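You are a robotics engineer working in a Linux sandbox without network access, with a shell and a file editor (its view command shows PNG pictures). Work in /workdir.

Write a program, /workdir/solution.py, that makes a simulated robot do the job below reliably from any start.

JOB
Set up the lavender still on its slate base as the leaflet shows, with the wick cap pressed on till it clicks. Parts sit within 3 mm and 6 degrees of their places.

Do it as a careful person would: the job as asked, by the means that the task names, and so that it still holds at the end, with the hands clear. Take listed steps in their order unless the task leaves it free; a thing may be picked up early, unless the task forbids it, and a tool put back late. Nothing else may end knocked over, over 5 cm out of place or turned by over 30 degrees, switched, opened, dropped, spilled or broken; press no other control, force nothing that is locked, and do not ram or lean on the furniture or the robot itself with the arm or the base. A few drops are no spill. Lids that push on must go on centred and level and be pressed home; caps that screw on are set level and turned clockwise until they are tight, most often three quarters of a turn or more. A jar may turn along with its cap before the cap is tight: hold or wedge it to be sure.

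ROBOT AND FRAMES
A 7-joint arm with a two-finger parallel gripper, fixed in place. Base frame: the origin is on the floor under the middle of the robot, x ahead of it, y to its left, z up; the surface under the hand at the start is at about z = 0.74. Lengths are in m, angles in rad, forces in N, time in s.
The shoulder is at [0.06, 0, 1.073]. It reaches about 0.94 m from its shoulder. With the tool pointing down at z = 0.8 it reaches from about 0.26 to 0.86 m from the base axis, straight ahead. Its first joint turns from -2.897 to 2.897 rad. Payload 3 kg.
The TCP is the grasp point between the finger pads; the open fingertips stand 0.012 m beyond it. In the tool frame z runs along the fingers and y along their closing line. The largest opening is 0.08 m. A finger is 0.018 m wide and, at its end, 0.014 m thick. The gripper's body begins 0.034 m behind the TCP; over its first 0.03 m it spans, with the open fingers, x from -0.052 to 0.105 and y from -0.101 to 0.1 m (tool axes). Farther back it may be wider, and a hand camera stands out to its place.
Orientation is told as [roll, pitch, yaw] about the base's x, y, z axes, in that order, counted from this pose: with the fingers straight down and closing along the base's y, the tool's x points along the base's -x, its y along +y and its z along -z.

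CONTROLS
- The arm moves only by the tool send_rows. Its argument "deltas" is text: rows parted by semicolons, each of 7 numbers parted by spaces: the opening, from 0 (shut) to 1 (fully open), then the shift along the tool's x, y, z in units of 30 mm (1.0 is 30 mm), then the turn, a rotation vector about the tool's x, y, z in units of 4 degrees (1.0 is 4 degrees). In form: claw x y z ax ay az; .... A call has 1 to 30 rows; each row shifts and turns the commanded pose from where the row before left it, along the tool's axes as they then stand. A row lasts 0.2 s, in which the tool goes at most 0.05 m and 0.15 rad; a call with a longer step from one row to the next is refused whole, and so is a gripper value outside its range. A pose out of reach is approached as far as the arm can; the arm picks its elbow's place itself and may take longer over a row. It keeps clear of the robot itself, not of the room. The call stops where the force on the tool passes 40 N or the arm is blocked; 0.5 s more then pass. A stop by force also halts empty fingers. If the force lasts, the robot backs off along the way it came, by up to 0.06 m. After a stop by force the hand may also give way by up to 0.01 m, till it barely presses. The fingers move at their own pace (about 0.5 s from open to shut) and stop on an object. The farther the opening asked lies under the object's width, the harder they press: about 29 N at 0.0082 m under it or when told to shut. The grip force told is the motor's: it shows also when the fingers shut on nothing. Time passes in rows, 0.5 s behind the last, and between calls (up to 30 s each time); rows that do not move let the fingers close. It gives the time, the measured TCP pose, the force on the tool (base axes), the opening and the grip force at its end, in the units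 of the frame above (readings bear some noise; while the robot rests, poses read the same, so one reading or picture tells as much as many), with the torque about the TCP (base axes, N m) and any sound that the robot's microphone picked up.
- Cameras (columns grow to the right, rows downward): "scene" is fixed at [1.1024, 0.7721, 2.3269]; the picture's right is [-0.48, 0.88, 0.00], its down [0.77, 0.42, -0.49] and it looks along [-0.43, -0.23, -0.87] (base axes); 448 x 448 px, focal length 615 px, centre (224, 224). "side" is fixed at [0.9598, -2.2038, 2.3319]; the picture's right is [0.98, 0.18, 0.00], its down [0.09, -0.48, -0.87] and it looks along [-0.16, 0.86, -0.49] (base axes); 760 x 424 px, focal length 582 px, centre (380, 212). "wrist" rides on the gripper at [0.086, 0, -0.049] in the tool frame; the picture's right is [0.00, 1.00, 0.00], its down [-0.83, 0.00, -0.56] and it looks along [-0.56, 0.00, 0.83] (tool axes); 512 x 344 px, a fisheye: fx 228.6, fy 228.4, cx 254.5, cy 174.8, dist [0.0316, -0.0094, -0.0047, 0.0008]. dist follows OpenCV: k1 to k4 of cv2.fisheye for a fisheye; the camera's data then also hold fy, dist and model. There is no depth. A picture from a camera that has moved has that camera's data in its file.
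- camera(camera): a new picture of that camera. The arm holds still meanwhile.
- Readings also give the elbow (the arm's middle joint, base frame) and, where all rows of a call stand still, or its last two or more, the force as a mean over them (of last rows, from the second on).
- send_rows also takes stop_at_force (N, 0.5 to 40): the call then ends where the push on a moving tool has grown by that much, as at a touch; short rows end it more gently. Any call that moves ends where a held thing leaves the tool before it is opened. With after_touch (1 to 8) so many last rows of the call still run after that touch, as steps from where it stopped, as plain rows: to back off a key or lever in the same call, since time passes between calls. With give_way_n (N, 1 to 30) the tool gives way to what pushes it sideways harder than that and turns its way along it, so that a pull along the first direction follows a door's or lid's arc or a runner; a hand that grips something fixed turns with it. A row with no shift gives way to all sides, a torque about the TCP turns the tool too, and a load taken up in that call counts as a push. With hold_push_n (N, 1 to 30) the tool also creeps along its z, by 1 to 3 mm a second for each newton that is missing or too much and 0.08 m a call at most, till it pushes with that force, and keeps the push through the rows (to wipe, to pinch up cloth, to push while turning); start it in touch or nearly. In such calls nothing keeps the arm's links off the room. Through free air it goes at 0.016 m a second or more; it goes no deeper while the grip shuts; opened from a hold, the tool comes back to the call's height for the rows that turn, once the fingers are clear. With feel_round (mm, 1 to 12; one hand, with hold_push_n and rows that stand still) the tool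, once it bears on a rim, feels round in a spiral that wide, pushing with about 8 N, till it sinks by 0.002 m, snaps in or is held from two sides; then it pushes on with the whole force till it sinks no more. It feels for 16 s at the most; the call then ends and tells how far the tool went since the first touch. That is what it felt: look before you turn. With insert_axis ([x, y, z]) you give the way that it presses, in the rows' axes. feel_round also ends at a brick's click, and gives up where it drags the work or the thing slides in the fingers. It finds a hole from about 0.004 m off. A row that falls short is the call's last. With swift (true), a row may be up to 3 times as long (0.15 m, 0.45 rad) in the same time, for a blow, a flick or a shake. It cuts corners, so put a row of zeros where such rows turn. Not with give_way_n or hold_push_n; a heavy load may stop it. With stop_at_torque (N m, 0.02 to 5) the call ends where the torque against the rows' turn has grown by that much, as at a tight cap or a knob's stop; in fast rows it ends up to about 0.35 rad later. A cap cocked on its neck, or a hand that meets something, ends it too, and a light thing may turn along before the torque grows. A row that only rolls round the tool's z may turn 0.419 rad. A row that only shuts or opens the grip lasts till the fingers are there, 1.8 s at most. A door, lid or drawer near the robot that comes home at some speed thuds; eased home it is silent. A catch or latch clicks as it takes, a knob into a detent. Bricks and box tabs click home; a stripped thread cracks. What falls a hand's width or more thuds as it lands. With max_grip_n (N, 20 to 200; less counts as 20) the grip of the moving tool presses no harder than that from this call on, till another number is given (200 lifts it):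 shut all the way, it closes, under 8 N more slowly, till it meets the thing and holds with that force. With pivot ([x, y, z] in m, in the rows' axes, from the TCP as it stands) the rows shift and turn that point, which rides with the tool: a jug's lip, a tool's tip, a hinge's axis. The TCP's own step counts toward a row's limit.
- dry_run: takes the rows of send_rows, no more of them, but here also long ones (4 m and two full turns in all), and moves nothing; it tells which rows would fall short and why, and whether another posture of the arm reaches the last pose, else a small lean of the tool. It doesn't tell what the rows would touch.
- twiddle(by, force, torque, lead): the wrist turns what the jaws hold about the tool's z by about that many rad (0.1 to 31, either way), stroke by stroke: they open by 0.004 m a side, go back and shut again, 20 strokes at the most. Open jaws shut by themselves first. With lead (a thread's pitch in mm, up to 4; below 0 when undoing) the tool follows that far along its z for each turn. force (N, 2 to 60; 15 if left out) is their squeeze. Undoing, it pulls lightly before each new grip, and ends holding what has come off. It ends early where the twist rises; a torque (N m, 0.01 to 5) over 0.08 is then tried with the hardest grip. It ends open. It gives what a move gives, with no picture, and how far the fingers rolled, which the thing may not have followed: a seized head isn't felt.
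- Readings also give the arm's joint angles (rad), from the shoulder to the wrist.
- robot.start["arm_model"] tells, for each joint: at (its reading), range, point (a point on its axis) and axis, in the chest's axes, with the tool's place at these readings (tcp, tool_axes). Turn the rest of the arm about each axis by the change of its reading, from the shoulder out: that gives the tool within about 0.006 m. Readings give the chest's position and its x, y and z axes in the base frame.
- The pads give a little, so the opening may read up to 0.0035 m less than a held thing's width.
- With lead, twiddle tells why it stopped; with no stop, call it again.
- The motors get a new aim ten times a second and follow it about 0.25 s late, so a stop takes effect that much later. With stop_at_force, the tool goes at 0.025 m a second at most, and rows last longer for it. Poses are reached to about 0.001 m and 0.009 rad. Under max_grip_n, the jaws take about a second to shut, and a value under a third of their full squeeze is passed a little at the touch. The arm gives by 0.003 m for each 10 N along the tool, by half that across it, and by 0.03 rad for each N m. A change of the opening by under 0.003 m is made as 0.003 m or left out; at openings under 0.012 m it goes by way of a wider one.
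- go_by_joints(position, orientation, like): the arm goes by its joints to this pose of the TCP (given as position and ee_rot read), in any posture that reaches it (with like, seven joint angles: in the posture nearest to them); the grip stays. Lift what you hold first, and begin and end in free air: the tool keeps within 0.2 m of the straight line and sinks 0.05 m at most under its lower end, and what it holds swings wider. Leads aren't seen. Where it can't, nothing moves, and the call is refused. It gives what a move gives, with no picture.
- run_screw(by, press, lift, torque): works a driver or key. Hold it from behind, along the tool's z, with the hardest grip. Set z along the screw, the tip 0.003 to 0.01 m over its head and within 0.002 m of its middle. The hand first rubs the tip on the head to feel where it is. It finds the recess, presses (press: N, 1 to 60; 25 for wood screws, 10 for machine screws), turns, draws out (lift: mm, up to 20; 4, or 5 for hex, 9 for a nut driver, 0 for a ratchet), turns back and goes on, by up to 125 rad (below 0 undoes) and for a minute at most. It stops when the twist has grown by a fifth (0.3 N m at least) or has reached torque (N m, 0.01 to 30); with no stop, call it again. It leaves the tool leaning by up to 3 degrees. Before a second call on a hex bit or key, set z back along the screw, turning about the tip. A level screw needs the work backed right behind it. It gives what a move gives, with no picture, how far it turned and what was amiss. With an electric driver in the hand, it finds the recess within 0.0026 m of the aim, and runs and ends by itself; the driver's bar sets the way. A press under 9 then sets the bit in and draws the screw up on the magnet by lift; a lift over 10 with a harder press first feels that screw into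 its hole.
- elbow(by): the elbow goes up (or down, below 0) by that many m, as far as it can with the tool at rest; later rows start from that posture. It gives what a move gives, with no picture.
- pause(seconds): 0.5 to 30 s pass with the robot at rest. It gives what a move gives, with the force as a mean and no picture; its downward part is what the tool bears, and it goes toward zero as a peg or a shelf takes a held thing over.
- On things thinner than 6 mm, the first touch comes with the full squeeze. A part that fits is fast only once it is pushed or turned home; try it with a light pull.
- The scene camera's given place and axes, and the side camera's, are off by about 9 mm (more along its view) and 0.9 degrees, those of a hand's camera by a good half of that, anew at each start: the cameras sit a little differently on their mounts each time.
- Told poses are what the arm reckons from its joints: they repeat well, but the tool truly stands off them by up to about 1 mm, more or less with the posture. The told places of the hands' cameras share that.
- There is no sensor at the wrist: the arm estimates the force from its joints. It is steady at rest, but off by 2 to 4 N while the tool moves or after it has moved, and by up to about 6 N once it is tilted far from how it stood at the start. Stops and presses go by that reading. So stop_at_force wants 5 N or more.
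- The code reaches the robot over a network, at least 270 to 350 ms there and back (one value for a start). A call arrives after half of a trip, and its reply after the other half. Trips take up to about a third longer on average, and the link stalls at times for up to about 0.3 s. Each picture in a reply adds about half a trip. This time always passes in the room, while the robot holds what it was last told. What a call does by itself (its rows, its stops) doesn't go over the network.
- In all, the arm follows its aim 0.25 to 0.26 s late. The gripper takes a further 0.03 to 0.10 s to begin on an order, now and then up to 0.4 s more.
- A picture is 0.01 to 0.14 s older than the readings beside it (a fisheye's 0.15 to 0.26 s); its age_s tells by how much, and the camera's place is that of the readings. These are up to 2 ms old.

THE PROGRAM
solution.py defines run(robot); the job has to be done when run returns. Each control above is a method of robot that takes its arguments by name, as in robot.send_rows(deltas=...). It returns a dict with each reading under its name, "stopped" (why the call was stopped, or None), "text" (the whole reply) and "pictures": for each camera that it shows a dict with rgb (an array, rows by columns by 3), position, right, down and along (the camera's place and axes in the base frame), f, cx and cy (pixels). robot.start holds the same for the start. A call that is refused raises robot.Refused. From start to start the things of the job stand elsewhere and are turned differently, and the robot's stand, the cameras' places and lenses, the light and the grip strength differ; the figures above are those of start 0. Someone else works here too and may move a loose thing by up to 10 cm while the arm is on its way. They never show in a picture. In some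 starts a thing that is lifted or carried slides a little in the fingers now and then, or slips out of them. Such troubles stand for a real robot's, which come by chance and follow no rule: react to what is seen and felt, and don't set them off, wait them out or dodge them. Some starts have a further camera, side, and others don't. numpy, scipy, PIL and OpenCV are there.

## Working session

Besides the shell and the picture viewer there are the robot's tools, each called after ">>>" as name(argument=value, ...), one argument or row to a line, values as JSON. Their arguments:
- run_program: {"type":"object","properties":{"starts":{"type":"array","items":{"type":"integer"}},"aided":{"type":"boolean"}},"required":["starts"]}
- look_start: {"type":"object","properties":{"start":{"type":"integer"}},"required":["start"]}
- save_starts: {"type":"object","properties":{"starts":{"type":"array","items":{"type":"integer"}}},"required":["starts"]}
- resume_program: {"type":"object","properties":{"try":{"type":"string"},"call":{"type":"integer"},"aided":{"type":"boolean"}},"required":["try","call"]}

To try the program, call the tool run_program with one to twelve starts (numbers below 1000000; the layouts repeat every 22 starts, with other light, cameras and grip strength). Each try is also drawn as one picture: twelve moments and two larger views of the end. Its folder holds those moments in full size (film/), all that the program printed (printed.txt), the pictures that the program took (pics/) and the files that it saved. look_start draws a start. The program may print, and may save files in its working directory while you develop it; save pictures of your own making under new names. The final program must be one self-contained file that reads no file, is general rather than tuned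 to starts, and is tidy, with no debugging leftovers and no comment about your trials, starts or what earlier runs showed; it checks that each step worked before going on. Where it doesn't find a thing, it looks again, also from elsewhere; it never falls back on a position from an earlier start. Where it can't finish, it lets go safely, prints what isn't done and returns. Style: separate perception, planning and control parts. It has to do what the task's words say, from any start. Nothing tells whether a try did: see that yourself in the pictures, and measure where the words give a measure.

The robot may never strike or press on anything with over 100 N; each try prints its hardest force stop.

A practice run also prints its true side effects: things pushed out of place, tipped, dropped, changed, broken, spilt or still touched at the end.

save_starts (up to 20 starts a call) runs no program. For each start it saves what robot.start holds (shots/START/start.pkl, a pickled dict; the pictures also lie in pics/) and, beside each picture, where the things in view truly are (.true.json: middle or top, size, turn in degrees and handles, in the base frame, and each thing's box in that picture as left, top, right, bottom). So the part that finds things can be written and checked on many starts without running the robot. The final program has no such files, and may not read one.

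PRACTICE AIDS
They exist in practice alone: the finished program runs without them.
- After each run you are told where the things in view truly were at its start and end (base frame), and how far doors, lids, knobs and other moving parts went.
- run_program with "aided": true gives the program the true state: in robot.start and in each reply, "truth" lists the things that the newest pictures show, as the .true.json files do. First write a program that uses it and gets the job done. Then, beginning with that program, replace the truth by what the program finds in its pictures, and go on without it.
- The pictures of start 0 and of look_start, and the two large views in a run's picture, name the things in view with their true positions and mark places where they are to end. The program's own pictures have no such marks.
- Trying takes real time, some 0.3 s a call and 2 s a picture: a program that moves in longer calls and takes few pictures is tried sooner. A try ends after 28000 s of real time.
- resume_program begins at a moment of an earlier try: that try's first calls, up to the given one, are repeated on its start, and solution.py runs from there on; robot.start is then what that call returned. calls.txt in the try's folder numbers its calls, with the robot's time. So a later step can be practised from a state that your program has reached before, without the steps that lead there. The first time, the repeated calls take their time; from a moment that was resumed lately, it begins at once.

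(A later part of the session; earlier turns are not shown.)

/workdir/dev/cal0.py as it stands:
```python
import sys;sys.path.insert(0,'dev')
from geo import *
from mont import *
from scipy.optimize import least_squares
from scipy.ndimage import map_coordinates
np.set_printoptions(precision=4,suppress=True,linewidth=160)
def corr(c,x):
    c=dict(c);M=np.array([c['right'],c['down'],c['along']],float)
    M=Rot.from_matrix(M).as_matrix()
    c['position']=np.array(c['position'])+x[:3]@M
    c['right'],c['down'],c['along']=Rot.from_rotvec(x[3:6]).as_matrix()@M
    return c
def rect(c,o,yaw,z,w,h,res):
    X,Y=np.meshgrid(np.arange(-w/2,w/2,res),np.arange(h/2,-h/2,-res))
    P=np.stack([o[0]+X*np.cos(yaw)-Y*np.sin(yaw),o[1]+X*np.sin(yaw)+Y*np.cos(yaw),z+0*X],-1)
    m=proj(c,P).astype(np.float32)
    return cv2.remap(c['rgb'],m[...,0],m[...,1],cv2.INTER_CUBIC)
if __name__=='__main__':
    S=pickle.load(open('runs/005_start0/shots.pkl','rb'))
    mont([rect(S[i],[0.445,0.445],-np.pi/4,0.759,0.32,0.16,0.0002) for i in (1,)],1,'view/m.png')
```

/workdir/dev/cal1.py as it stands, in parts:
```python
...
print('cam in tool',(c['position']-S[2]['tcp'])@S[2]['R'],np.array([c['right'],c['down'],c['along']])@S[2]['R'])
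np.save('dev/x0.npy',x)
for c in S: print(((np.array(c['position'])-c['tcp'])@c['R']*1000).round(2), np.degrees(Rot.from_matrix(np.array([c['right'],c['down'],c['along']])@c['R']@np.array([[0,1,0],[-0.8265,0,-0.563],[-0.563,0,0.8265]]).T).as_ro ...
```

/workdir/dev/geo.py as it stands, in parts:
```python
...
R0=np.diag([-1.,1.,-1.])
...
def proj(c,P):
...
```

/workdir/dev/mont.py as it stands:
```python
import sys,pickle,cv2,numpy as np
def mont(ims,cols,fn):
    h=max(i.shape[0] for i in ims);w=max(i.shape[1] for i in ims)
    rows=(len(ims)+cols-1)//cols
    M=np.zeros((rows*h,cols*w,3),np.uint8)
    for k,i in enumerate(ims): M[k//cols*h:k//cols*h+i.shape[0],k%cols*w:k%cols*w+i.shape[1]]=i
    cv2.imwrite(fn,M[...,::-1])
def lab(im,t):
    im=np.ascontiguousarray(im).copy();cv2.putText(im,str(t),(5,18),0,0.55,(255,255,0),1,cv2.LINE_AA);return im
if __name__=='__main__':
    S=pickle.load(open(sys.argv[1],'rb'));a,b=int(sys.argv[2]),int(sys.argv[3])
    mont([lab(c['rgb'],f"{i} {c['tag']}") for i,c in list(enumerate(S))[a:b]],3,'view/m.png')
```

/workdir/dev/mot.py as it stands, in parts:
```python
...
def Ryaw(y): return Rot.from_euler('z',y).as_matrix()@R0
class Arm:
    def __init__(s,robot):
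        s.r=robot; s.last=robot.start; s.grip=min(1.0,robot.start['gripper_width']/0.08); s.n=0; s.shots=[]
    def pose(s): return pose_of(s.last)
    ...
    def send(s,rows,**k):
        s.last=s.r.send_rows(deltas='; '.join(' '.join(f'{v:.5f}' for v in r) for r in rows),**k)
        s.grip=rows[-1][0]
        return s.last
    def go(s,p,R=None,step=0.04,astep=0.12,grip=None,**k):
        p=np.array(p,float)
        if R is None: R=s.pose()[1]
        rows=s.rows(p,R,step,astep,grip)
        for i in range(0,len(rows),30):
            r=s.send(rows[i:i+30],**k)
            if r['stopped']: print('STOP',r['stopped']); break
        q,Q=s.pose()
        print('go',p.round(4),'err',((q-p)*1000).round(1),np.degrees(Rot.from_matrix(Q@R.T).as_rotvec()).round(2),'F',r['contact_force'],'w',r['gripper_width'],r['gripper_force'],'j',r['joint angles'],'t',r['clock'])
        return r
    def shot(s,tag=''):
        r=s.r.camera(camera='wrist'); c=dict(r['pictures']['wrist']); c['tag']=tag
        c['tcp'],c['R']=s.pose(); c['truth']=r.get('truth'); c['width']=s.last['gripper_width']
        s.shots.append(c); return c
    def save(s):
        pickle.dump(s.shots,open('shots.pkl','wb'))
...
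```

```bash
cd /workdir && cat > dev/t1.py <<'EOF'
import sys;sys.path.insert(0,'dev')
from cal0 import *
S=pickle.load(open('runs/005_start0/shots.pkl','rb'))
CR=np.array([[0,1,0],[-0.8265,0,-0.563],[-0.563,0,0.8265]])
for c in S[::2]:
    M=np.array([c['right'],c['down'],c['along']]);Rt=M.T@CR
    e=np.array(c['position'])-(c['tcp']+c['R']@[0.086,0,-0.0494])
    e2=np.array(c['position'])-(c['tcp']+Rt@[0.086,0,-0.0494])
    print(c['tag'],c['tcp'],(e*1000).round(2),(e2*1000).round(2),np.degrees(Rot.from_matrix(Rt@c['R'].T).as_rotvec()).round(3))
print(S[0]['position'],S[0]['right'])
for i in range(20):
    d=pickle.load(open(f'shots/{i}/start.pkl','rb'));c=d['pictures']['wrist'];Rt=np.array([c['right'],c['down'],c['along']]).T@CR
    e=np.array(c['position'])-(d['position']+R0@[0.086,0,-0.0494])
    print(i,d['position'],(e*1000).round(2),np.degrees(Rot.from_matrix(Rt@R0.T).as_rotvec()).round(3),(np.array(d['arm_model']['tcp'])+d['chest position']-d['position']).round(4)*1000)
EOF
python3 dev/t1.py
```

```text
slate [0.447  0.4477 0.8792] [ 0.18  1.26 -0.31] [ 0.42  1.02 -0.32] [-0.128 -0.131 -0.092]
slate [0.3584 0.4312 0.9587] [0.74 1.97 0.  ] [ 0.74  1.84 -0.17] [-0.17  -0.012  0.01 ]
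slate [0.3988 0.5094 0.8769] [ 0.56  1.6  -0.13] [ 0.67  1.69 -0.12] [-0.026  0.019  0.118]
slate [0.444  0.5192 0.8719] [ 0.16  2.02 -0.03] [ 0.31  1.84 -0.05] [-0.083 -0.063 -0.095]
slate [0.4185 0.4894 0.9357] [0.54 2.15 0.14] [ 0.66  1.98 -0.05] [-0.121 -0.11   0.018]
slate [0.4452 0.5181 0.8397] [ 0.46  1.79 -0.17] [ 0.5   1.76 -0.21] [-0.127 -0.148  0.014]
burner [0.3766 0.3026 0.797 ] [0.59 1.5  0.35] [0.67 1.3  0.3 ] [-0.115 -0.034 -0.052]
burner [0.3802 0.2982 0.8294] [0.43 1.78 0.99] [0.43 1.7  0.46] [ 0.087 -0.316  0.045]
cart [0.3927 0.3487 0.8118] [ 0.51  1.7  -0.31] [ 0.43  1.54 -0.58] [-0.141  0.116 -0.03 ]
beaker [0.2944 0.4506 0.8033] [ 0.6   1.58 -0.13] [ 0.75  1.38 -0.19] [-0.125 -0.083 -0.025]
beaker [0.2984 0.4456 0.8294] [-0.14  1.33  0.39] [-0.06  1.23 -0.07] [ 0.113 -0.297  0.086]
cap [0.209  0.5867 0.8101] [1.05 2.11 0.27] [ 0.97  1.95 -0.03] [-0.195  0.039  0.033]
legs [0.1149 0.5609 0.8735] [ 0.56  1.19 -0.49] [ 0.59  1.16 -0.51] [-0.022 -0.052  0.071]
legs [0.1302 0.5949 0.8705] [ 0.18  1.7  -0.2 ] [ 0.24  1.68 -0.2 ] [-0.029 -0.124  0.044]
ring [0.1691 0.6905 0.8049] [0.7  1.92 0.12] [ 0.7   1.82 -0.06] [-0.127 -0.029  0.023]
pipe [0.3402 0.7498 0.9706] [ 0.46  2.13 -0.2 ] [ 0.52  1.97 -0.44] [-0.198 -0.082  0.008]
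pipe [0.3697 0.7037 0.8892] [ 0.62  2.07 -0.2 ] [ 0.64  2.1  -0.57] [-0.261 -0.068 -0.015]
ring [0.5804 0.5685 0.8054] [ 0.66  1.29 -0.63] [ 0.58  1.26 -0.75] [-0.082  0.028  0.05 ]
column [0.4769 0.2895 0.8083] [ 0.31  1.73 -0.47] [ 0.52  1.67 -0.4 ] [-0.036 -0.13  -0.003]
column [0.479  0.2824 0.8293] [0.2  1.78 0.5 ] [0.18 1.78 0.21] [ 0.023 -0.178  0.   ]
boiler [0.5888 0.2384 0.8701] [ 0.76  2.   -0.19] [ 0.67  1.88 -0.42] [-0.114  0.114 -0.022]
coil [0.7397 0.3102 0.9215] [0.69 1.62 0.43] [0.7  1.38 0.34] [-0.163  0.008 -0.038]
coil [0.6514 0.2698 0.8701] [ 1.05  2.33 -0.1 ] [ 1.08  2.27 -0.11] [-0.138 -0.056 -0.05 ]
head [0.766  0.1728 0.8615] [0.94 1.87 0.1 ] [0.98 1.86 0.16] [-0.017 -0.046  0.01 ]
bucket [0.6022 0.0469 0.8584] [ 0.05  1.83 -0.63] [ 0.22  1.8  -0.55] [-0.038 -0.118  0.046]
bucket [0.6397 0.0377 0.8705] [-0.47  2.44 -1.3 ] [-0.5   2.34 -1.53] [-0.119 -0.124  0.065]
[0.3981 0.3976 0.9481] [-0.7199  0.6941 -0.0003]
0 [0.3499, 0.4369, 1.0807] [ 0.8  1.9 -0.1] [-0.092 -0.016  0.012] [ 0.1  0.1 -0.1]
1 [-0.048, 0.4201, 1.0105] [ 0.1  2.  -0.2] [0.115 0.153 0.086] [-0.1  0.1  0. ]
2 [0.3938, 0.2838, 0.9839] [-1.3  0.6 -0.2] [ 0.086 -0.065  0.086] [ 0.3 -0.2  0.2]
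3 [0.2054, 0.4619, 1.0613] [ 2.1 -1.3  0.1] [ 0.033  0.051 -0.047] [0.  0.2 0. ]
4 [0.3301, 0.4521, 1.0562] [-0.8  2.1  0. ] [-0.039  0.008 -0.097] [ 0.   0.2 -0.2]
5 [0.06, 0.3746, 0.9875] [-1.3  2.1  0.1] [ 0.01  -0.    -0.044] [0.1 0.  0.2]
6 [0.4198, 0.051, 1.0435] [-2.1  0.4  0.1] [ 0.025 -0.029  0.052] [ 0.3 -0.1 -0.2]
7 [0.4546, 0.0323, 1.0291] [1.8 0.4 0.1] [-0.069  0.054 -0.232] [0.  0.1 0.1]
8 [-0.0694, 0.4045, 1.0017] [ 0.9 -1.6 -0.1] [-0.063  0.062 -0.048] [0.1 0.1 0. ]
9 [0.4012, 0.1275, 1.0851] [0.4 2.3 0. ] [0.01  0.124 0.009] [ 0.3 -0.1  0. ]
10 [0.3718, 0.4185, 1.0792] [-0.3  2.  -0.1] [-0.01  -0.045 -0.05 ] [0.  0.1 0. ]
11 [0.4714, 0.114, 0.9992] [2.1 1.4 0.2] [-0.022  0.119 -0.029] [ 0.2 -0.1  0.2]
12 [0.3996, 0.2985, 1.0503] [-0.7 -2.1  0.1] [ 0.086  0.062 -0.067] [ 0.  -0.4 -0.1]
13 [0.2984, 0.325, 0.9838] [ 1.9 -0.3 -0.2] [-0.145  0.103  0.033] [-0.1 -0.4 -0.2]
14 [-0.0169, 0.4762, 1.0204] [-1.8  1.9  0. ] [-0.018  0.054  0.069] [-0.2  0.3 -0.1]
15 [0.1888, 0.3366, 1.0126] [-0.2  2.  -0.1] [-0.077  0.068 -0.026] [ 0.   0.1 -0.1]
16 [0.3679, 0.3162, 1.0257] [2.1 0.8 0.1] [ 0.029 -0.021  0.134] [ 0.  -0.1  0. ]
17 [0.3601, 0.3644, 1.0854] [2.  1.4 0.1] [-0.079 -0.     0.073] [ 0.  -0.1  0. ]
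18 [0.2274, 0.3461, 1.0447] [-2.2 -0.5 -0.6] [-0.145 -0.119 -0.009] [ 0.2 -0.1  0. ]
19 [0.4763, 0.0933, 1.0186] [-1.2 -1.4 -0.1] [ 0.036 -0.    -0.047] [-0.2  0.  -0.2]
```

```bash
cd /workdir && cat > dev/prof.py <<'EOF'
import sys;sys.path.insert(0,'dev')
from cal0 import *
S=pickle.load(open('runs/005_start0/shots.pkl','rb'));x=np.load('dev/x0.npy')
S=[corr(c,x) for c in S]
for c in S: c['position']=c['position']-[0.00055,0.0018,0.0004]
def side(c,o,w,z0,z1,res,u=None):
    # resample on the vertical plane through o that faces the camera
    d=np.array(o)-c['position'][:2];d/=np.linalg.norm(d)
    if u is None: u=np.array([d[1],-d[0]])
    X,Z=np.meshgrid(np.arange(-w,w,res),np.arange(z1,z0,-res))
    P=np.stack([o[0]+X*u[0],o[1]+X*u[1],0.74+Z],-1)
    m=proj(c,P).astype(np.float32)
    im=cv2.remap(c['rgb'],m[...,0],m[...,1],cv2.INTER_CUBIC)
    im=(255*(im/255.)**0.7).astype(np.uint8)
    ov=im.copy()
    for k in range(-200,200,5):
        px=int(round((k/1000+w)/res));py=int(round((z1-k/1000)/res))
        col=(0,255,255) if k%10==0 else (0,120,120)
        cv2.line(ov,(px,0),(px,9999),col,1);cv2.line(ov,(0,py),(9999,py),col,1)
    im=cv2.addWeighted(im,0.8,ov,0.2,0)
    for k in range(-200,200,10):
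        px=int(round((k/1000+w)/res));py=int(round((z1-k/1000)/res))
        cv2.putText(im,str(k),(px-8,12),0,0.4,(255,255,0),1);cv2.putText(im,str(k),(0,py+4),0,0.4,(255,255,0),1)
    return im
if __name__=='__main__':
    mont([side(S[14],[0.347,0.274],0.035,-0.012,0.058,0.0001),side(S[17],[0.382,0.338],0.035,-0.012,0.058,0.0001),side(S[23],[0.206,0.572],0.035,-0.012,0.058,0.0001),side(S[38],[0.443,0.265],0.035,-0.012,0.058,0.0001),side(S[47],[0.773,0.174],0.035,-0.006,0.064,0.0001),side(S[26],[0.125,0.537],0.035,0.015,0.085,0.0001)],3,'view/m.png')
EOF
python3 dev/prof.py
```

```text
(no output)
```

View /workdir/view/m.png

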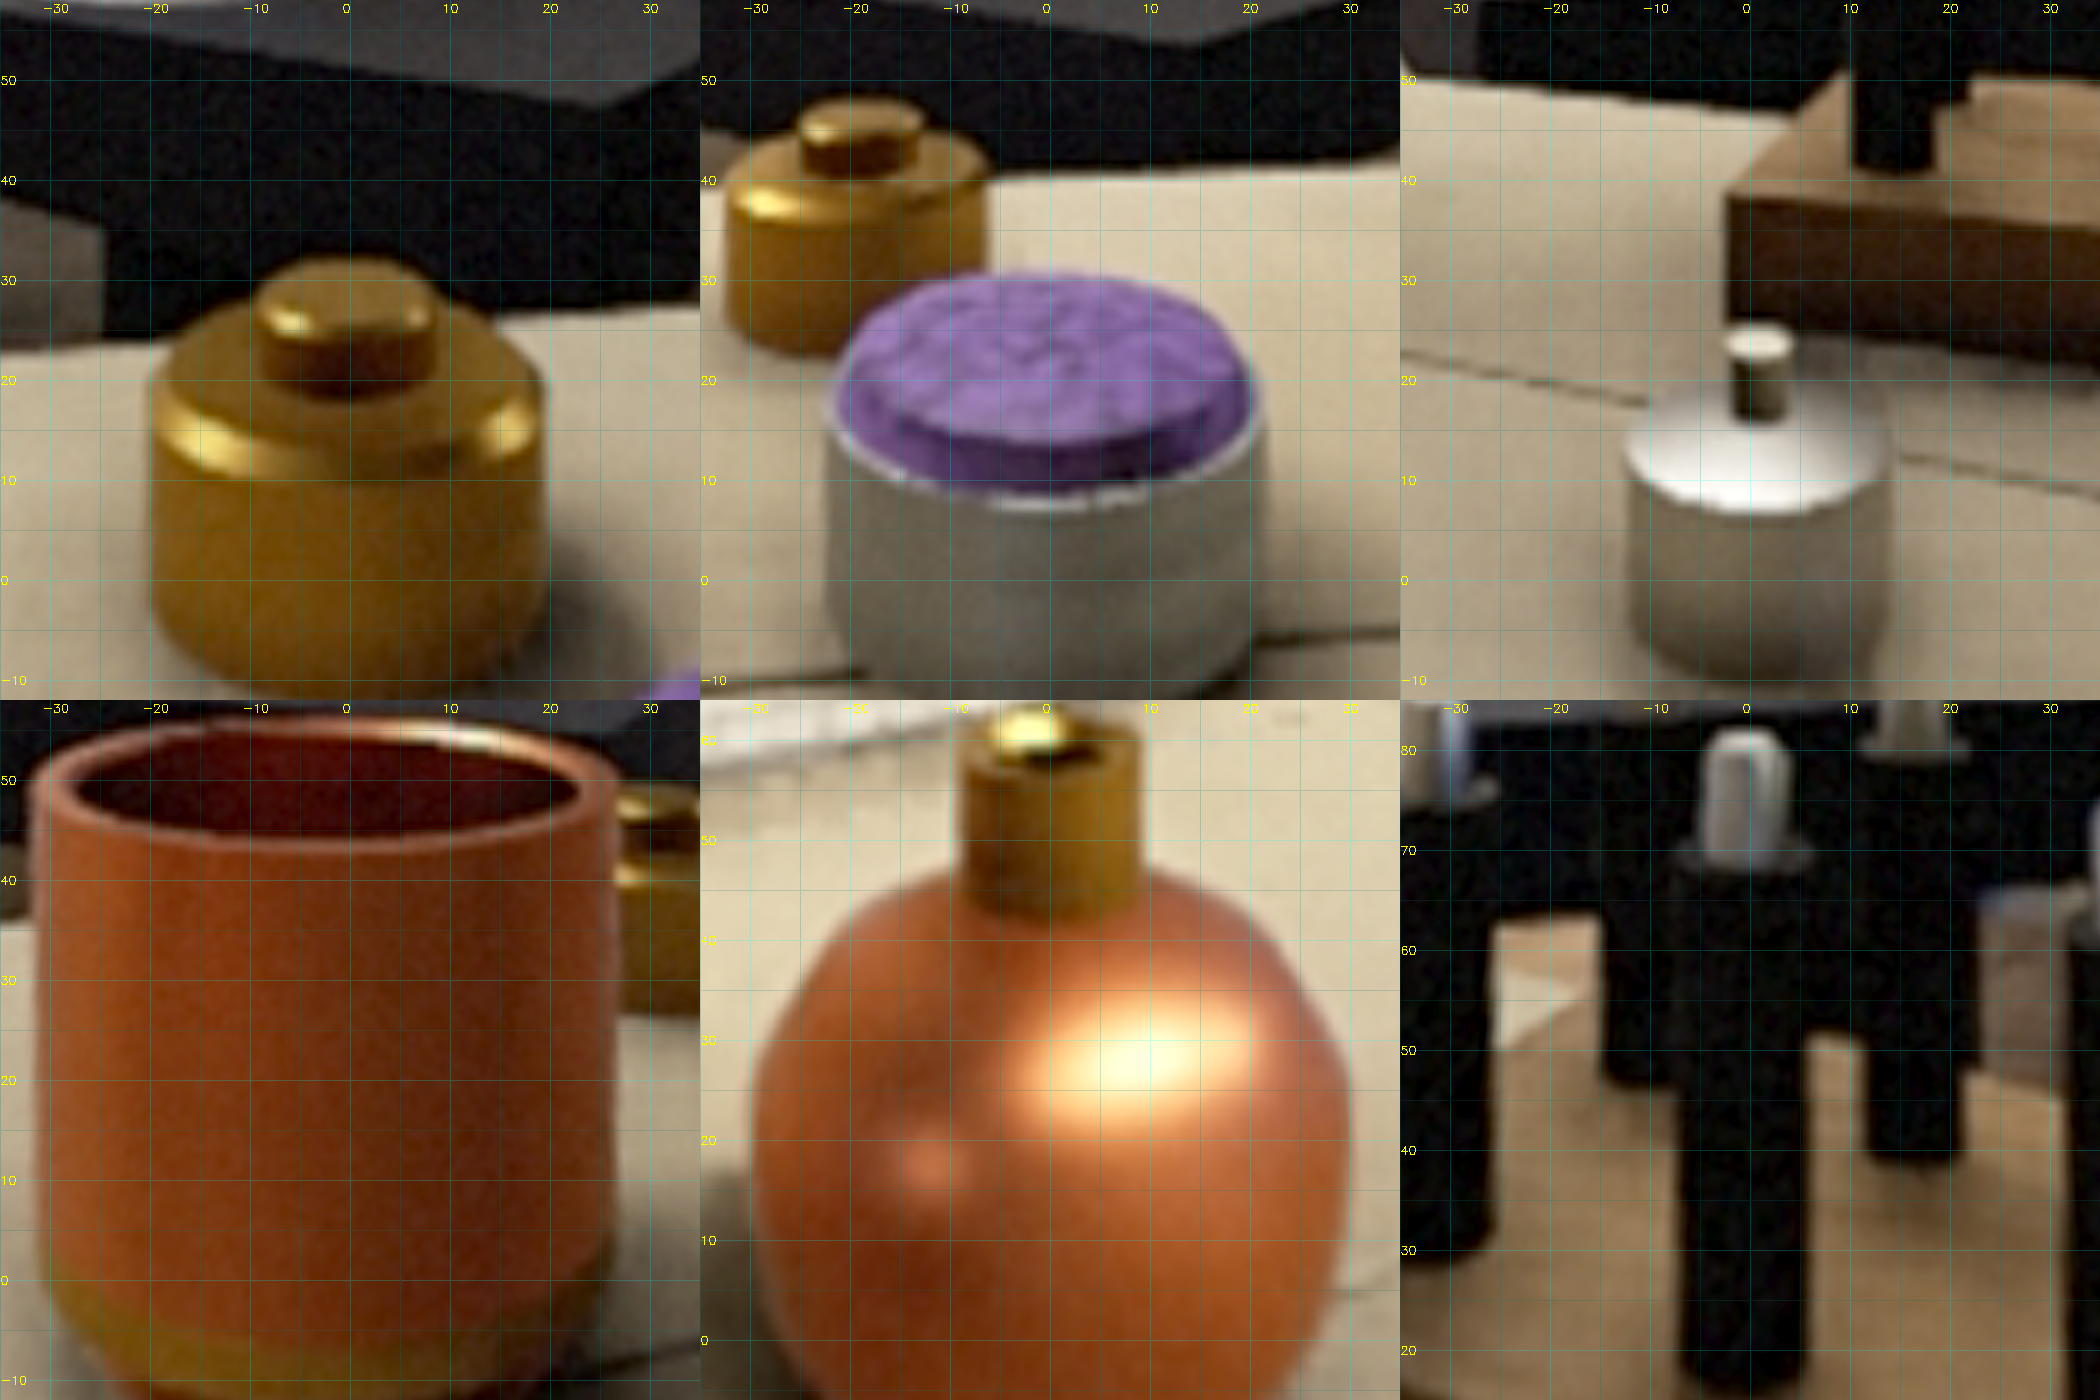

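```bash
cd /workdir && cat > dev/e3.py <<'EOF'
def run(robot):
    a=Arm(robot)
    def rep(t):
        r=a.last; print(t,r['position'],r['ee_rot'],r['contact_force'],r['wrist_torque'],r['gripper_width'],r['gripper_force'],r['clock'],r['stopped'])
    a.go([0.44,0.44,0.85],Ryaw(0.8)); rep('go')
    for i in range(3):
        a.send([[1,0,0,0,0,0,0]]); rep('zero')
    a.last=robot.pause(seconds=2); rep('pause')
    a.last=robot.pause(seconds=2); rep('pause')
    for i in range(8):
        a.send([[1,0.2/30,0,0,0,0,0]]); rep('x+.2')
    for i in range(8):
        a.send([[1,-0.2/30,0,0,0,0,0]]); rep('x-.2')
    for i in range(3):
        a.send([[1,0,1.5,0,0,0,0]]*3); rep('y+135')
        a.send([[1,0,0,0,0,0,0]]*3); rep('zero')
        a.send([[1,0,-1.5,0,0,0,0]]*3); rep('y-135')
        a.send([[1,0,0,0,0,0,0]]*3); rep('zero')
    for i in range(3):
        a.send([[1,0,0,0,0,0,3]]*4); rep('turn')
        a.send([[1,0,0,0,0,0,-3]]*4); rep('turn back')
    for g in (0.7,0.5,0.25,0.1,0):
        a.send([[g,0,0,0,0,0,0]]); rep(f'grip {g}'); a.shot(f'grip{g}')
    a.go([0.445,0.445,0.785],Ryaw(0.8)); rep('above')
    a.send([[0,0,0,0.1,0,0,0]]*8,stop_at_force=6); rep('touch'); print(a.last['text'])
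    a.send([[0,0,0,0,0,0,0]]*3); rep('zero')
    for i in range(4):
        a.send([[0,0,0,1/30,0,0,0]]); rep('z+1')
    a.send([[0,0,0,-0.5,0,0,0]]); rep('up')
    a.send([[0,0,0,0.6,0,0,0]],stop_at_force=6); rep('touch long row')
    a.send([[0,0,0,0,0,0,0]]*10,hold_push_n=15); rep('push'); print(a.last['text'])
    a.send([[0,0,0,-1,0,0,0]]*3); rep('up')
    print(robot.dry_run(deltas='1 -20 0 0 0 0 0')['text'])
    print(robot.dry_run(deltas='1 -2 0 0 0 0 0'))
    a.go([0.1,0.42,1.0],Ryaw(0.0),grip=1); robot.camera(camera='scene')
    for y in (0,1.57,3.14):
        a.go([0.3,0.45,1.2],Ryaw(y),grip=1); robot.camera(camera='scene')
    a.go([0.3,0.45,1.2],Rot.from_euler('y',0).as_matrix()@Ryaw(1.57))
    a.go([0.33,0.5,1.28],Rot.from_euler('x',1.2).as_matrix()@Ryaw(1.57)); robot.camera(camera='scene')
    a.save()
EOF
cat dev/geo.py dev/mot.py dev/e3.py > solution.py; python3 -c "
import pickle
for s in (1,8):
    d=pickle.load(open(f'shots/{s}/start.pkl','rb'));print({k:v for k,v in d['pictures']['scene'].items() if k!='rgb'})"
```

```text
{'position': array([0.3979, 0.6459, 1.4522]), 'right': array([-0.8889,  0.4581,  0.    ]), 'down': array([ 0.4275,  0.8295, -0.3593]), 'along': array([-0.1646, -0.3194, -0.9332]), 'f': 223.0, 'cx': 224.0, 'cy': 224.0, 'age_s': 0.085}
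{'position': array([0.3981, 0.6462, 1.4521]), 'right': array([-0.8944,  0.4473,  0.    ]), 'down': array([ 0.4213,  0.8424, -0.336 ]), 'along': array([-0.1503, -0.3005, -0.9419]), 'f': 201.1, 'cx': 224.0, 'cy': 224.0, 'age_s': 0.043}
```

```bash
cd /workdir && python3 - <<'EOF'
s=open('dev/e3.py').read()
s=s[:s.index("    a.go([0.1,0.42,1.0]")]+'''    a.go([0.2,0.42,1.0],Ryaw(1.0),grip=1)
    for y in (0,1.25,2.8,4.3):
        a.go([0.17,0.38,1.15],Ryaw(y),grip=1); robot.camera(camera='scene')
    a.go([0.17,0.38,1.15],Ryaw(2.8))
    a.go([0.26,0.55,1.15],Rot.from_rotvec(np.array([0.93,-0.36,0])*1.1).as_matrix()@Ryaw(2.8)); robot.camera(camera='scene')
    a.save()
'''
s=s.replace("[0.44,0.44,0.85]","[0.40,0.51,0.87]").replace("[0.445,0.445,0.785]","[0.401,0.514,0.785]")
open('dev/e3.py','w').write(s)
EOF
cat dev/geo.py dev/mot.py dev/e3.py > solution.py
```

```text
(no output)
```

>>> run_program(
  starts=[1],
  aided=true,
)

```text
start 1: the program ran to its end; ended at 110 s after 75 calls; force stops 0; side effects: none; picture: runs/006_start1/film.png
truly, at the start (base frame, m): slate base middle [0.401, 0.514, 0.751], turned 99.0 degrees; iron leg middle [0.023, 0.532, 0.785], turned -30.0 degrees; iron leg middle [0.058, 0.512, 0.785], turned -30.0 degrees; iron leg middle [0.092, 0.492, 0.785], turned -30.0 degrees; iron leg middle [0.045, 0.57, 0.785], turned -30.0 degrees; iron leg middle [0.079, 0.55, 0.785], turned -30.0 degrees; iron leg middle [0.114, 0.53, 0.785], turned -30.0 degrees; trivet ring middle [-0.094, 0.654, 0.747], turned -132.0 degrees; trivet ring middle [0.055, 0.827, 0.747], turned 115.0 degrees; spirit burner middle [0.196, 0.639, 0.755], turned -35.0 degrees; small beaker middle [0.586, 0.413, 0.761], turned 46.0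 degrees; copper boiler middle [0.515, 0.232, 0.777], turned -100.0 degrees; copper column middle [0.338, 0.259, 0.766], turned 64.0 degrees; lavender cartridge middle [0.248, 0.369, 0.753], turned 165.0 degrees; onion head middle [0.404, 0.113, 0.77], turned 109.0 degrees; cooling bucket middle [0.594, 0.001, 0.775], turned 176.0 degrees
truly, at the end (base frame, m): slate base middle [0.401, 0.514, 0.751], turned 99.0 degrees; iron leg middle [0.023, 0.532, 0.785], turned -30.0 degrees; iron leg middle [0.058, 0.512, 0.785], turned -30.0 degrees; iron leg middle [0.092, 0.492, 0.785], turned -30.0 degrees; iron leg middle [0.045, 0.57, 0.785], turned -30.0 degrees; iron leg middle [0.079, 0.55, 0.785], turned -30.0 degrees; iron leg middle [0.114, 0.53, 0.785], turned -30.0 degrees; trivet ring middle [-0.094, 0.654, 0.747], turned -132.0 degrees; trivet ring middle [0.055, 0.827, 0.747], turned 115.0 degrees; spirit burner middle [0.196, 0.639, 0.755], turned -35.0 degrees; small beaker middle [0.586, 0.413, 0.761], turned 46.0 degrees; copper boiler middle [0.515, 0.232, 0.777], turned -100.0 degrees; copper column middle [0.338, 0.259, 0.766], turned 64.0 degrees; lavender cartridge middle [0.248, 0.369, 0.753], turned 165.0 degrees; onion head middle [0.404, 0.113, 0.77], turned 109.0 degrees; cooling bucket middle [0.594, 0.001, 0.775], turned 176.0 degrees
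: 'iron leg', 'centre': [0.114, 0.53, 0.785], 'size': [0.014, 0.014, 0.072], 'yaw': -30.0, 'tilt': 0, 'foot_top_z': [0.749, 0.821]}, {'name': 'trivet ring', 'centre': [-0.094, 0.654, 0.747], 'size': [0.103, 0.109, 0.014], 'yaw': -132.0, 'tilt': 0, 'foot_top_z': [0.74, 0.754]}, {'name': 'trivet ring', 'centre': [0.055, 0.827, 0.747], 'size': [0.103, 0.109, 0.014], 'yaw': 115.0, 'tilt': 0, 'foot_top_z': [0.74, 0.754]}, {'name': 'spirit burner', 'centre': [0.196, 0.639, 0.755], 'size': [0.04, 0.04, 0.029], 'yaw': -35.0, 'tilt': 0, 'foot_top_z': [0.74, 0.769]}, {'name': 'small beaker', 'centre': [0.586, 0.413, 0.761], 'size': [0.04, 0.04, 0.042], 'yaw': 46.0, 'tilt': 0, 'foot_top_z': [0.74, 0.782]}, {'name': 'copper boiler', 'centre': [0.515, 0.232, 0.777], 'size': [0.108, 0.108, 0.074], 'yaw': -100.0, 'tilt': 0, 'foot_top_z': [0.74, 0.814]}, {'name': 'copper column', 'centre': [0.338, 0.259, 0.766], 'size': [0.056, 0.056, 0.052], 'yaw': 64.0, 'tilt': 0, 'foot_top_z': [0.74, 0.792]}, {'name': 'lavender cartridge', 'centre': [0.248, 0.369, 0.753], 'size': [0.044, 0.044, 0.026], 'yaw': 165.0, 'tilt': 0, 'foot_top_z': [0.74, 0.766]}, {'name': 'onion head', 'centre': [0.404, 0.113, 0.77], 'size': [0.06, 0.06, 0.06], 'yaw': 109.0, 'tilt': 0, 'foot_top_z': [0.74, 0.8]}, {'name': 'cooling bucket', 'centre': [0.594, 0.001, 0.775], 'size': [0.102, 0.102, 0.07], 'yaw': 176.0, 'tilt': 0, 'foot_top_z': [0.74, 0.81]}], 'pictures': {}}
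go [0.2  0.42 1.  ] err [-0.1  1.1 -0.6] [-0.06 -0.1  -0.46] F [0.7, 1.8, 0.9] w 0.08 0.1 j [0.82, -0.236, 0.429, 2.508, 0.126, 0.852, 0.164] t 88.2
go [0.17 0.38 1.15] err [ 0.7  0.7 -0.2] [-0.11  0.11  0.11] F [2.4, 0.8, -0.8] w 0.08 0.1 j [0.717, -0.581, 0.469, 2.367, 0.26, 1.318, 1.049] t 90.8
go [0.17 0.38 1.15] err [ 0.  -0.6  0.1] [-0.04 -0.11  0.34] F [-1.9, 0.2, 3.3] w 0.08 0.0 j [0.965, -0.539, 0.271, 2.377, 0.141, 1.29, -0.098] t 94.4
go [0.17 0.38 1.15] err [-0.1 -0.5  0.1] [ 0.07 -0.15  0.06] F [1.0, 0.6, 0.7] w 0.08 0.2 j [1.279, -0.518, 0.009, 2.381, 0.003, 1.278, -1.515] t 98.5
go [0.17 0.38 1.15] err [-0.1 -0.6  0.2] [ 0.15  0.06 -0.5 ] F [0.5, 0.3, 0.3] w 0.08 0.1 j [1.573, -0.536, -0.237, 2.379, -0.126, 1.285, -2.89] t 102.5
go [0.17 0.38 1.15] err [-0.6 -0.3 -0.1] [ 0.11 -0.04  0.29] F [0.8, 1.8, 1.0] w 0.08 0.0 j [1.26, -0.518, 0.026, 2.381, 0.012, 1.278, -1.527] t 106.5
go [0.26 0.55 1.15] err [ 0.7 -0.1  0.3] [-0.32  0.1  -0.29] F [3.5, 2.0, 1.6] w 0.08 0.0 j [0.866, -0.134, 0.34, 2.531, -0.045, -0.354, -1.513] t 109.3
```

```bash
cd /workdir && cut -c1-330 runs/006_start1/printed.txt | grep -v '^chest\|^elbow\|^joint'; ls runs/006_start1/pics
```

```text
go [0.4  0.51 0.87] err [ 0.6  0.6 -0.8] [0.16 0.16 0.34] F [-0.1, 0.7, 1.2] w 0.08 0.1 j [0.721, 0.483, 0.271, 1.976, -0.188, 0.705, 0.3] t 3.1
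go [0.4006, 0.5106, 0.8692] [0.004, 0.0, 0.806] [-0.1, 0.7, 1.2] [-0.22, -0.22, 0.18] 0.08 0.1 3.1 None
zero [0.3997, 0.5102, 0.8696] [0.002, -0.003, 0.803] [0.1, 0.9, 0.3] [-0.22, -0.17, 0.18] 0.08 0.0 4.4 None
zero [0.3997, 0.5102, 0.8696] [0.002, -0.003, 0.803] [0.1, 0.9, 0.3] [-0.22, -0.19, 0.16] 0.08 0.2 5.4 None
zero [0.3997, 0.5102, 0.8696] [0.002, -0.003, 0.803] [0.0, 0.9, 0.4] [-0.21, -0.19, 0.16] 0.08 0.1 6.5 None
pause [0.3997, 0.5102, 0.8696] [0.002, -0.003, 0.803] [0.1, 1.0, 0.4] [-0.24, -0.18, 0.18] 0.08 0.1 9.4 None
pause [0.3997, 0.5102, 0.8696] [0.002, -0.003, 0.803] [0.1, 0.9, 0.3] [-0.21, -0.19, 0.17] 0.08 0.1 12.2 None
x+.2 [0.3997, 0.5102, 0.8696] [0.002, -0.003, 0.803] [0.1, 0.9, 0.3] [-0.23, -0.19, 0.17] 0.08 0.0 13.2 None
x+.2 [0.3997, 0.5102, 0.8696] [0.002, -0.003, 0.803] [0.1, 0.9, 0.3] [-0.21, -0.17, 0.15] 0.08 0.1 14.2 None
x+.2 [0.3997, 0.5102, 0.8696] [0.002, -0.003, 0.803] [0.1, 0.9, 0.2] [-0.22, -0.18, 0.17] 0.08 0.0 15.3 None
x+.2 [0.3997, 0.5102, 0.8696] [0.002, -0.003, 0.803] [0.1, 0.9, 0.2] [-0.23, -0.2, 0.18] 0.08 0.0 16.4 None
x+.2 [0.3987, 0.5096, 0.8702] [0.002, -0.003, 0.803] [-0.3, 1.0, 1.2] [-0.18, -0.19, 0.14] 0.08 0.1 17.4 None
x+.2 [0.399, 0.5095, 0.8705] [0.002, -0.003, 0.803] [-0.1, 1.0, 1.2] [-0.19, -0.17, 0.13] 0.08 0.0 18.5 None
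x+.2 [0.399, 0.5095, 0.8705] [0.002, -0.003, 0.803] [-0.1, 0.9, 1.2] [-0.17, -0.18, 0.11] 0.08 0.2 19.6 None
x+.2 [0.399, 0.5095, 0.8705] [0.002, -0.003, 0.803] [-0.1, 0.9, 1.3] [-0.17, -0.2, 0.12] 0.08 0.0 20.6 None
x-.2 [0.399, 0.5095, 0.8705] [0.002, -0.003, 0.803] [-0.1, 0.9, 1.3] [-0.2, -0.2, 0.13] 0.08 0.1 21.7 None
x-.2 [0.399, 0.5095, 0.8705] [0.002, -0.003, 0.803] [0.0, 0.9, 1.3] [-0.17, -0.19, 0.1] 0.08 0.0 22.8 None
x-.2 [0.399, 0.5095, 0.8705] [0.002, -0.003, 0.803] [0.0, 0.9, 1.2] [-0.19, -0.19, 0.11] 0.08 0.0 23.8 None
x-.2 [0.399, 0.5095, 0.8705] [0.002, -0.003, 0.803] [-0.1, 1.0, 1.2] [-0.17, -0.2, 0.11] 0.08 0.0 24.9 None
x-.2 [0.399, 0.5095, 0.8705] [0.002, -0.003, 0.803] [-0.1, 0.9, 1.3] [-0.18, -0.2, 0.11] 0.08 0.0 25.9 None
x-.2 [0.399, 0.5095, 0.8705] [0.002, -0.003, 0.803] [-0.1, 1.0, 1.3] [-0.19, -0.18, 0.1] 0.08 0.0 27.0 None
x-.2 [0.3998, 0.5106, 0.8704] [0.002, -0.003, 0.803] [-1.5, 1.2, 1.5] [-0.17, -0.32, 0.13] 0.08 0.0 28.0 None
x-.2 [0.3998, 0.5106, 0.8704] [0.002, -0.003, 0.803] [-1.6, 1.2, 1.5] [-0.18, -0.35, 0.12] 0.08 0.2 29.3 None
y+135 [0.3025, 0.6047, 0.8694] [-0.003, 0.0, 0.8] [1.4, 2.1, -0.8] [-0.32, -0.04, 0.07] 0.08 0.0 30.7 None
zero [0.303, 0.6042, 0.8697] [0.0, 0.0, 0.799] [0.7, 1.9, -0.7] [-0.24, -0.06, 0.04] 0.08 0.1 32.2 None
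y-135 [0.3995, 0.5106, 0.87] [0.004, 0.0, 0.801] [-0.9, 2.1, 1.0] [-0.24, -0.14, 0.06] 0.08 0.0 33.6 None
zero [0.4, 0.5104, 0.87] [0.0, 0.0, 0.8] [0.4, 1.1, 0.9] [-0.15, -0.05, 0.05] 0.08 0.0 35.1 None
y+135 [0.3038, 0.604, 0.8703] [0.0, 0.0, 0.8] [0.4, 0.4, 0.8] [-0.18, 0.0, 0.01] 0.08 0.0 37.3 None
zero [0.3027, 0.6047, 0.8703] [0.0, 0.0, 0.8] [0.9, -0.1, 1.1] [-0.1, 0.02, -0.01] 0.08 0.0 39.5 None
y-135 [0.3996, 0.51, 0.8699] [0.004, 0.0, 0.801] [-0.8, 1.1, 0.2] [-0.2, -0.18, 0.02] 0.08 0.0 41.0 None
zero [0.3995, 0.5103, 0.8698] [0.0, 0.0, 0.799] [0.2, 0.7, 0.9] [-0.17, -0.11, 0.02] 0.08 0.1 42.5 None
y+135 [0.3038, 0.6039, 0.87] [0.0, 0.0, 0.799] [-0.4, 1.4, 1.6] [-0.23, -0.12, 0.06] 0.08 0.1 44.7 None
zero [0.303, 0.6048, 0.8702] [0.0, 0.0, 0.799] [-0.7, 1.6, 1.0] [-0.17, -0.16, 0.04] 0.08 0.1 46.9 None
y-135 [0.3992, 0.5099, 0.8697] [0.004, 0.0, 0.801] [-0.2, 2.0, 1.0] [-0.25, -0.1, 0.05] 0.08 0.1 48.4 None
zero [0.3995, 0.51, 0.8699] [0.0, 0.0, 0.799] [0.9, 1.0, 0.9] [-0.19, -0.04, 0.01] 0.08 0.0 49.8 None
turn [0.3996, 0.5101, 0.8702] [0.003, 0.002, -0.042] [1.1, 0.9, 0.4] [-0.21, 0.07, 0.03] 0.08 0.0 51.5 None
turn back [0.3997, 0.5103, 0.8703] [0.0, 0.002, 0.803] [0.3, 0.3, -0.3] [-0.11, -0.11, 0.0] 0.08 0.2 53.1 None
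turn [0.3997, 0.5102, 0.8699] [0.004, 0.003, -0.044] [0.1, 2.3, 0.6] [-0.32, -0.15, 0.05] 0.08 0.0 54.8 None
turn back [0.3999, 0.5109, 0.8702] [0.0, 0.002, 0.805] [0.2, 1.0, -0.3] [-0.29, -0.11, -0.09] 0.08 0.1 56.4 None
turn [0.4001, 0.5106, 0.8699] [0.002, 0.003, -0.04] [0.4, -1.0, 2.4] [0.04, -0.03, 0.04] 0.08 0.0 58.1 None
turn back [0.4002, 0.5106, 0.8703] [-0.002, 0.002, 0.81] [-0.7, 1.8, 0.7] [-0.29, -0.19, -0.05] 0.08 0.0 59.7 None
grip 0.7 [0.4003, 0.5105, 0.8702] [0.0, 0.002, 0.803] [-0.8, 2.0, 0.2] [-0.3, -0.18, -0.03] 0.0562 0.0 61.0 None
grip 0.5 [0.4003, 0.5105, 0.8702] [0.0, 0.002, 0.803] [-0.8, 2.1, 0.2] [-0.31, -0.19, -0.03] 0.0402 0.1 62.7 None
grip 0.25 [0.4003, 0.5105, 0.8702] [0.0, 0.002, 0.803] [-0.8, 2.1, 0.2] [-0.3, -0.18, -0.03] 0.0199 0.1 64.6 None
grip 0.1 [0.4002, 0.5105, 0.8702] [0.0, 0.002, 0.803] [-0.8, 2.0, 0.2] [-0.31, -0.16, -0.05] 0.0082 0.0 66.3 None
grip 0 [0.4003, 0.5104, 0.8702] [0.0, 0.002, 0.803] [-0.8, 2.1, 0.2] [-0.31, -0.18, -0.03] 0.0 27.6 68.1 None
go [0.401 0.514 0.785] err [-0.2  0.9  0.3] [ 0.2  -0.04  0.06] F [-1.0, 1.4, 0.8] w 0.0 28.1 j [0.785, 0.661, 0.197, 1.934, -0.225, 0.564, 0.333] t 70.1
above [0.4008, 0.5149, 0.7853] [0.002, -0.003, 0.801] [-1.0, 1.4, 0.8] [-0.2, -0.39, -0.02] 0.0 28.1 70.1 None
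touch [0.4006, 0.515, 0.7704] [0.002, -0.003, 0.801] [-0.6, 0.5, 0.6] [-0.12, -0.13, 0.03] 0.0 27.7 72.4 stopped in row 7: the force on the tool changed by as much as was asked; the commanded pose now lies on the row's line, as far along as the tool got
clock: 72.4
position: [0.4006, 0.515, 0.7704]
ee_rot: [0.002, -0.003, 0.801]
contact_force: [-0.6, 0.5, 0.6]
wrist_torque: [-0.12, -0.13, 0.03]
gripper_width: 0.0
gripper_force: 27.7
stopped in row 7: the force on the tool changed by as much as was asked; the commanded pose now lies on the row's line, as far along as the tool got
zero [0.4006, 0.5149, 0.7704] [0.002, -0.003, 0.801] [-0.3, 0.6, -0.1] [-0.12, -0.15, 0.02] 0.0 28.9 73.9 None
z+1 [0.4004, 0.5146, 0.7704] [0.002, -0.003, 0.801] [0.8, 2.0, 2.9] [-0.12, -0.12, 0.02] 0.0 28.5 74.9 None
z+1 [0.4004, 0.5145, 0.7704] [0.0, -0.002, 0.801] [-0.1, 0.5, 5.3] [-0.2, -0.13, 0.05] 0.0 27.9 76.0 None
z+1 [0.4004, 0.5145, 0.7704] [0.0, -0.002, 0.801] [-0.6, -0.5, 7.5] [-0.11, 0.0, 0.0] 0.0 28.3 77.0 None
z+1 [0.4004, 0.5145, 0.7704] [0.0, -0.002, 0.801] [-1.4, -1.4, 9.8] [-0.26, -0.11, -0.03] 0.0 28.0 78.1 None
up [0.4001, 0.5141, 0.7813] [0.002, -0.003, 0.801] [0.6, 0.7, -1.1] [-0.15, -0.05, -0.11] 0.0 28.1 79.2 None
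touch long row [0.4002, 0.5145, 0.7705] [0.002, -0.002, 0.801] [0.5, 1.8, 0.1] [-0.26, -0.14, 0.12] 0.0 28.6 81.0 stopped in row 1: the force on the tool changed by as much as was asked; the commanded pose now lies on the row's line, as far along as the tool got
push [0.4003, 0.5147, 0.7705] [0.0, -0.002, 0.801] [-3.4, -3.8, 16.5] [-0.6, -0.15, 0.08] 0.0 28.1 83.8 None
clock: 83.8
position: [0.4003, 0.5147, 0.7705]
ee_rot: [0.0, -0.002, 0.801]
contact_force: [-3.4, -3.8, 16.5]
mean force: [-2.94, -3.62, 14.55]
wrist_torque: [-0.6, -0.15, 0.08]
gripper_width: 0.0
gripper_force: 28.1
up [0.4, 0.5138, 0.8532] [0.002, -0.003, 0.801] [-1.3, 1.8, 1.1] [-0.31, -0.26, -0.07] 0.0 28.1 85.2 None
would fall short: row 1 (row 1: the arm is stretched; short by 0.406 m and 0.0 rad; no clear posture reaches the last pose from here)
{'stopped': None, 'text': 'every row is in reach', 'every row is in reach': '', 'truth': [{'name': 'slate base', 'centre': [0.401, 0.514, 0.751], 'size': [0.3, 0.14, 0.022], 'yaw': 99.0, 'tilt': 0, 'foot_top_z': [0.74, 0.762]}, {'name': 'iron leg', 'centre': [0.023, 0.532, 0.785], 'size': [0.014, 0.014, 0.072], 'yaw': -30.0, 'ti
go [0.2  0.42 1.  ] err [-0.1  1.1 -0.6] [-0.06 -0.1  -0.46] F [0.7, 1.8, 0.9] w 0.08 0.1 j [0.82, -0.236, 0.429, 2.508, 0.126, 0.852, 0.164] t 88.2
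go [0.17 0.38 1.15] err [ 0.7  0.7 -0.2] [-0.11  0.11  0.11] F [2.4, 0.8, -0.8] w 0.08 0.1 j [0.717, -0.581, 0.469, 2.367, 0.26, 1.318, 1.049] t 90.8
go [0.17 0.38 1.15] err [ 0.  -0.6  0.1] [-0.04 -0.11  0.34] F [-1.9, 0.2, 3.3] w 0.08 0.0 j [0.965, -0.539, 0.271, 2.377, 0.141, 1.29, -0.098] t 94.4
go [0.17 0.38 1.15] err [-0.1 -0.5  0.1] [ 0.07 -0.15  0.06] F [1.0, 0.6, 0.7] w 0.08 0.2 j [1.279, -0.518, 0.009, 2.381, 0.003, 1.278, -1.515] t 98.5
go [0.17 0.38 1.15] err [-0.1 -0.6  0.2] [ 0.15  0.06 -0.5 ] F [0.5, 0.3, 0.3] w 0.08 0.1 j [1.573, -0.536, -0.237, 2.379, -0.126, 1.285, -2.89] t 102.5
go [0.17 0.38 1.15] err [-0.6 -0.3 -0.1] [ 0.11 -0.04  0.29] F [0.8, 1.8, 1.0] w 0.08 0.0 j [1.26, -0.518, 0.026, 2.381, 0.012, 1.278, -1.527] t 106.5
go [0.26 0.55 1.15] err [ 0.7 -0.1  0.3] [-0.32  0.1  -0.29] F [3.5, 2.0, 1.6] w 0.08 0.0 j [0.866, -0.134, 0.34, 2.531, -0.045, -0.354, -1.513] t 109.3
000_scene.json
000_scene.png
000_wrist.json
000_wrist.png
052_wrist.json
052_wrist.png
055_wrist.json
055_wrist.png
057_wrist.json
057_wrist.png
059_wrist.json
059_wrist.png
062_wrist.json
062_wrist.png
082_scene.json
082_scene.png
084_scene.json
084_scene.png
086_scene.json
086_scene.png
088_scene.json
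088_scene.png
092_scene.json
092_scene.png
```

```bash
cd /workdir && python3 - <<'EOF'
import sys;sys.path.insert(0,'dev')
from mont import *
from geo import *
import json
ims=[]
for n,p in zip((82,84,86,88,92),[(0.17,0.38,1.2)]*4+[(0.24,0.5,1.18)]):
    c=json.load(open(f'runs/006_start1/pics/0{n}_scene.json'));im=cv2.imread(f'runs/006_start1/pics/0{n}_scene.png')[...,::-1]
    u,v=proj(c,np.array(p)).astype(int);im=np.pad(im,((100,100),(100,100),(0,0)))
    ims.append(cv2.resize(im[v+10:v+190,u+10:u+190],(512,512),interpolation=cv2.INTER_CUBIC))
S=pickle.load(open('runs/006_start1/shots.pkl','rb'))
ims.append(np.vstack([S[0]['rgb'][170:],S[2]['rgb'][175:],S[4]['rgb'][175:]]))
mont(ims,3,'view/m.png')
EOF
```

```text
(no output)
```

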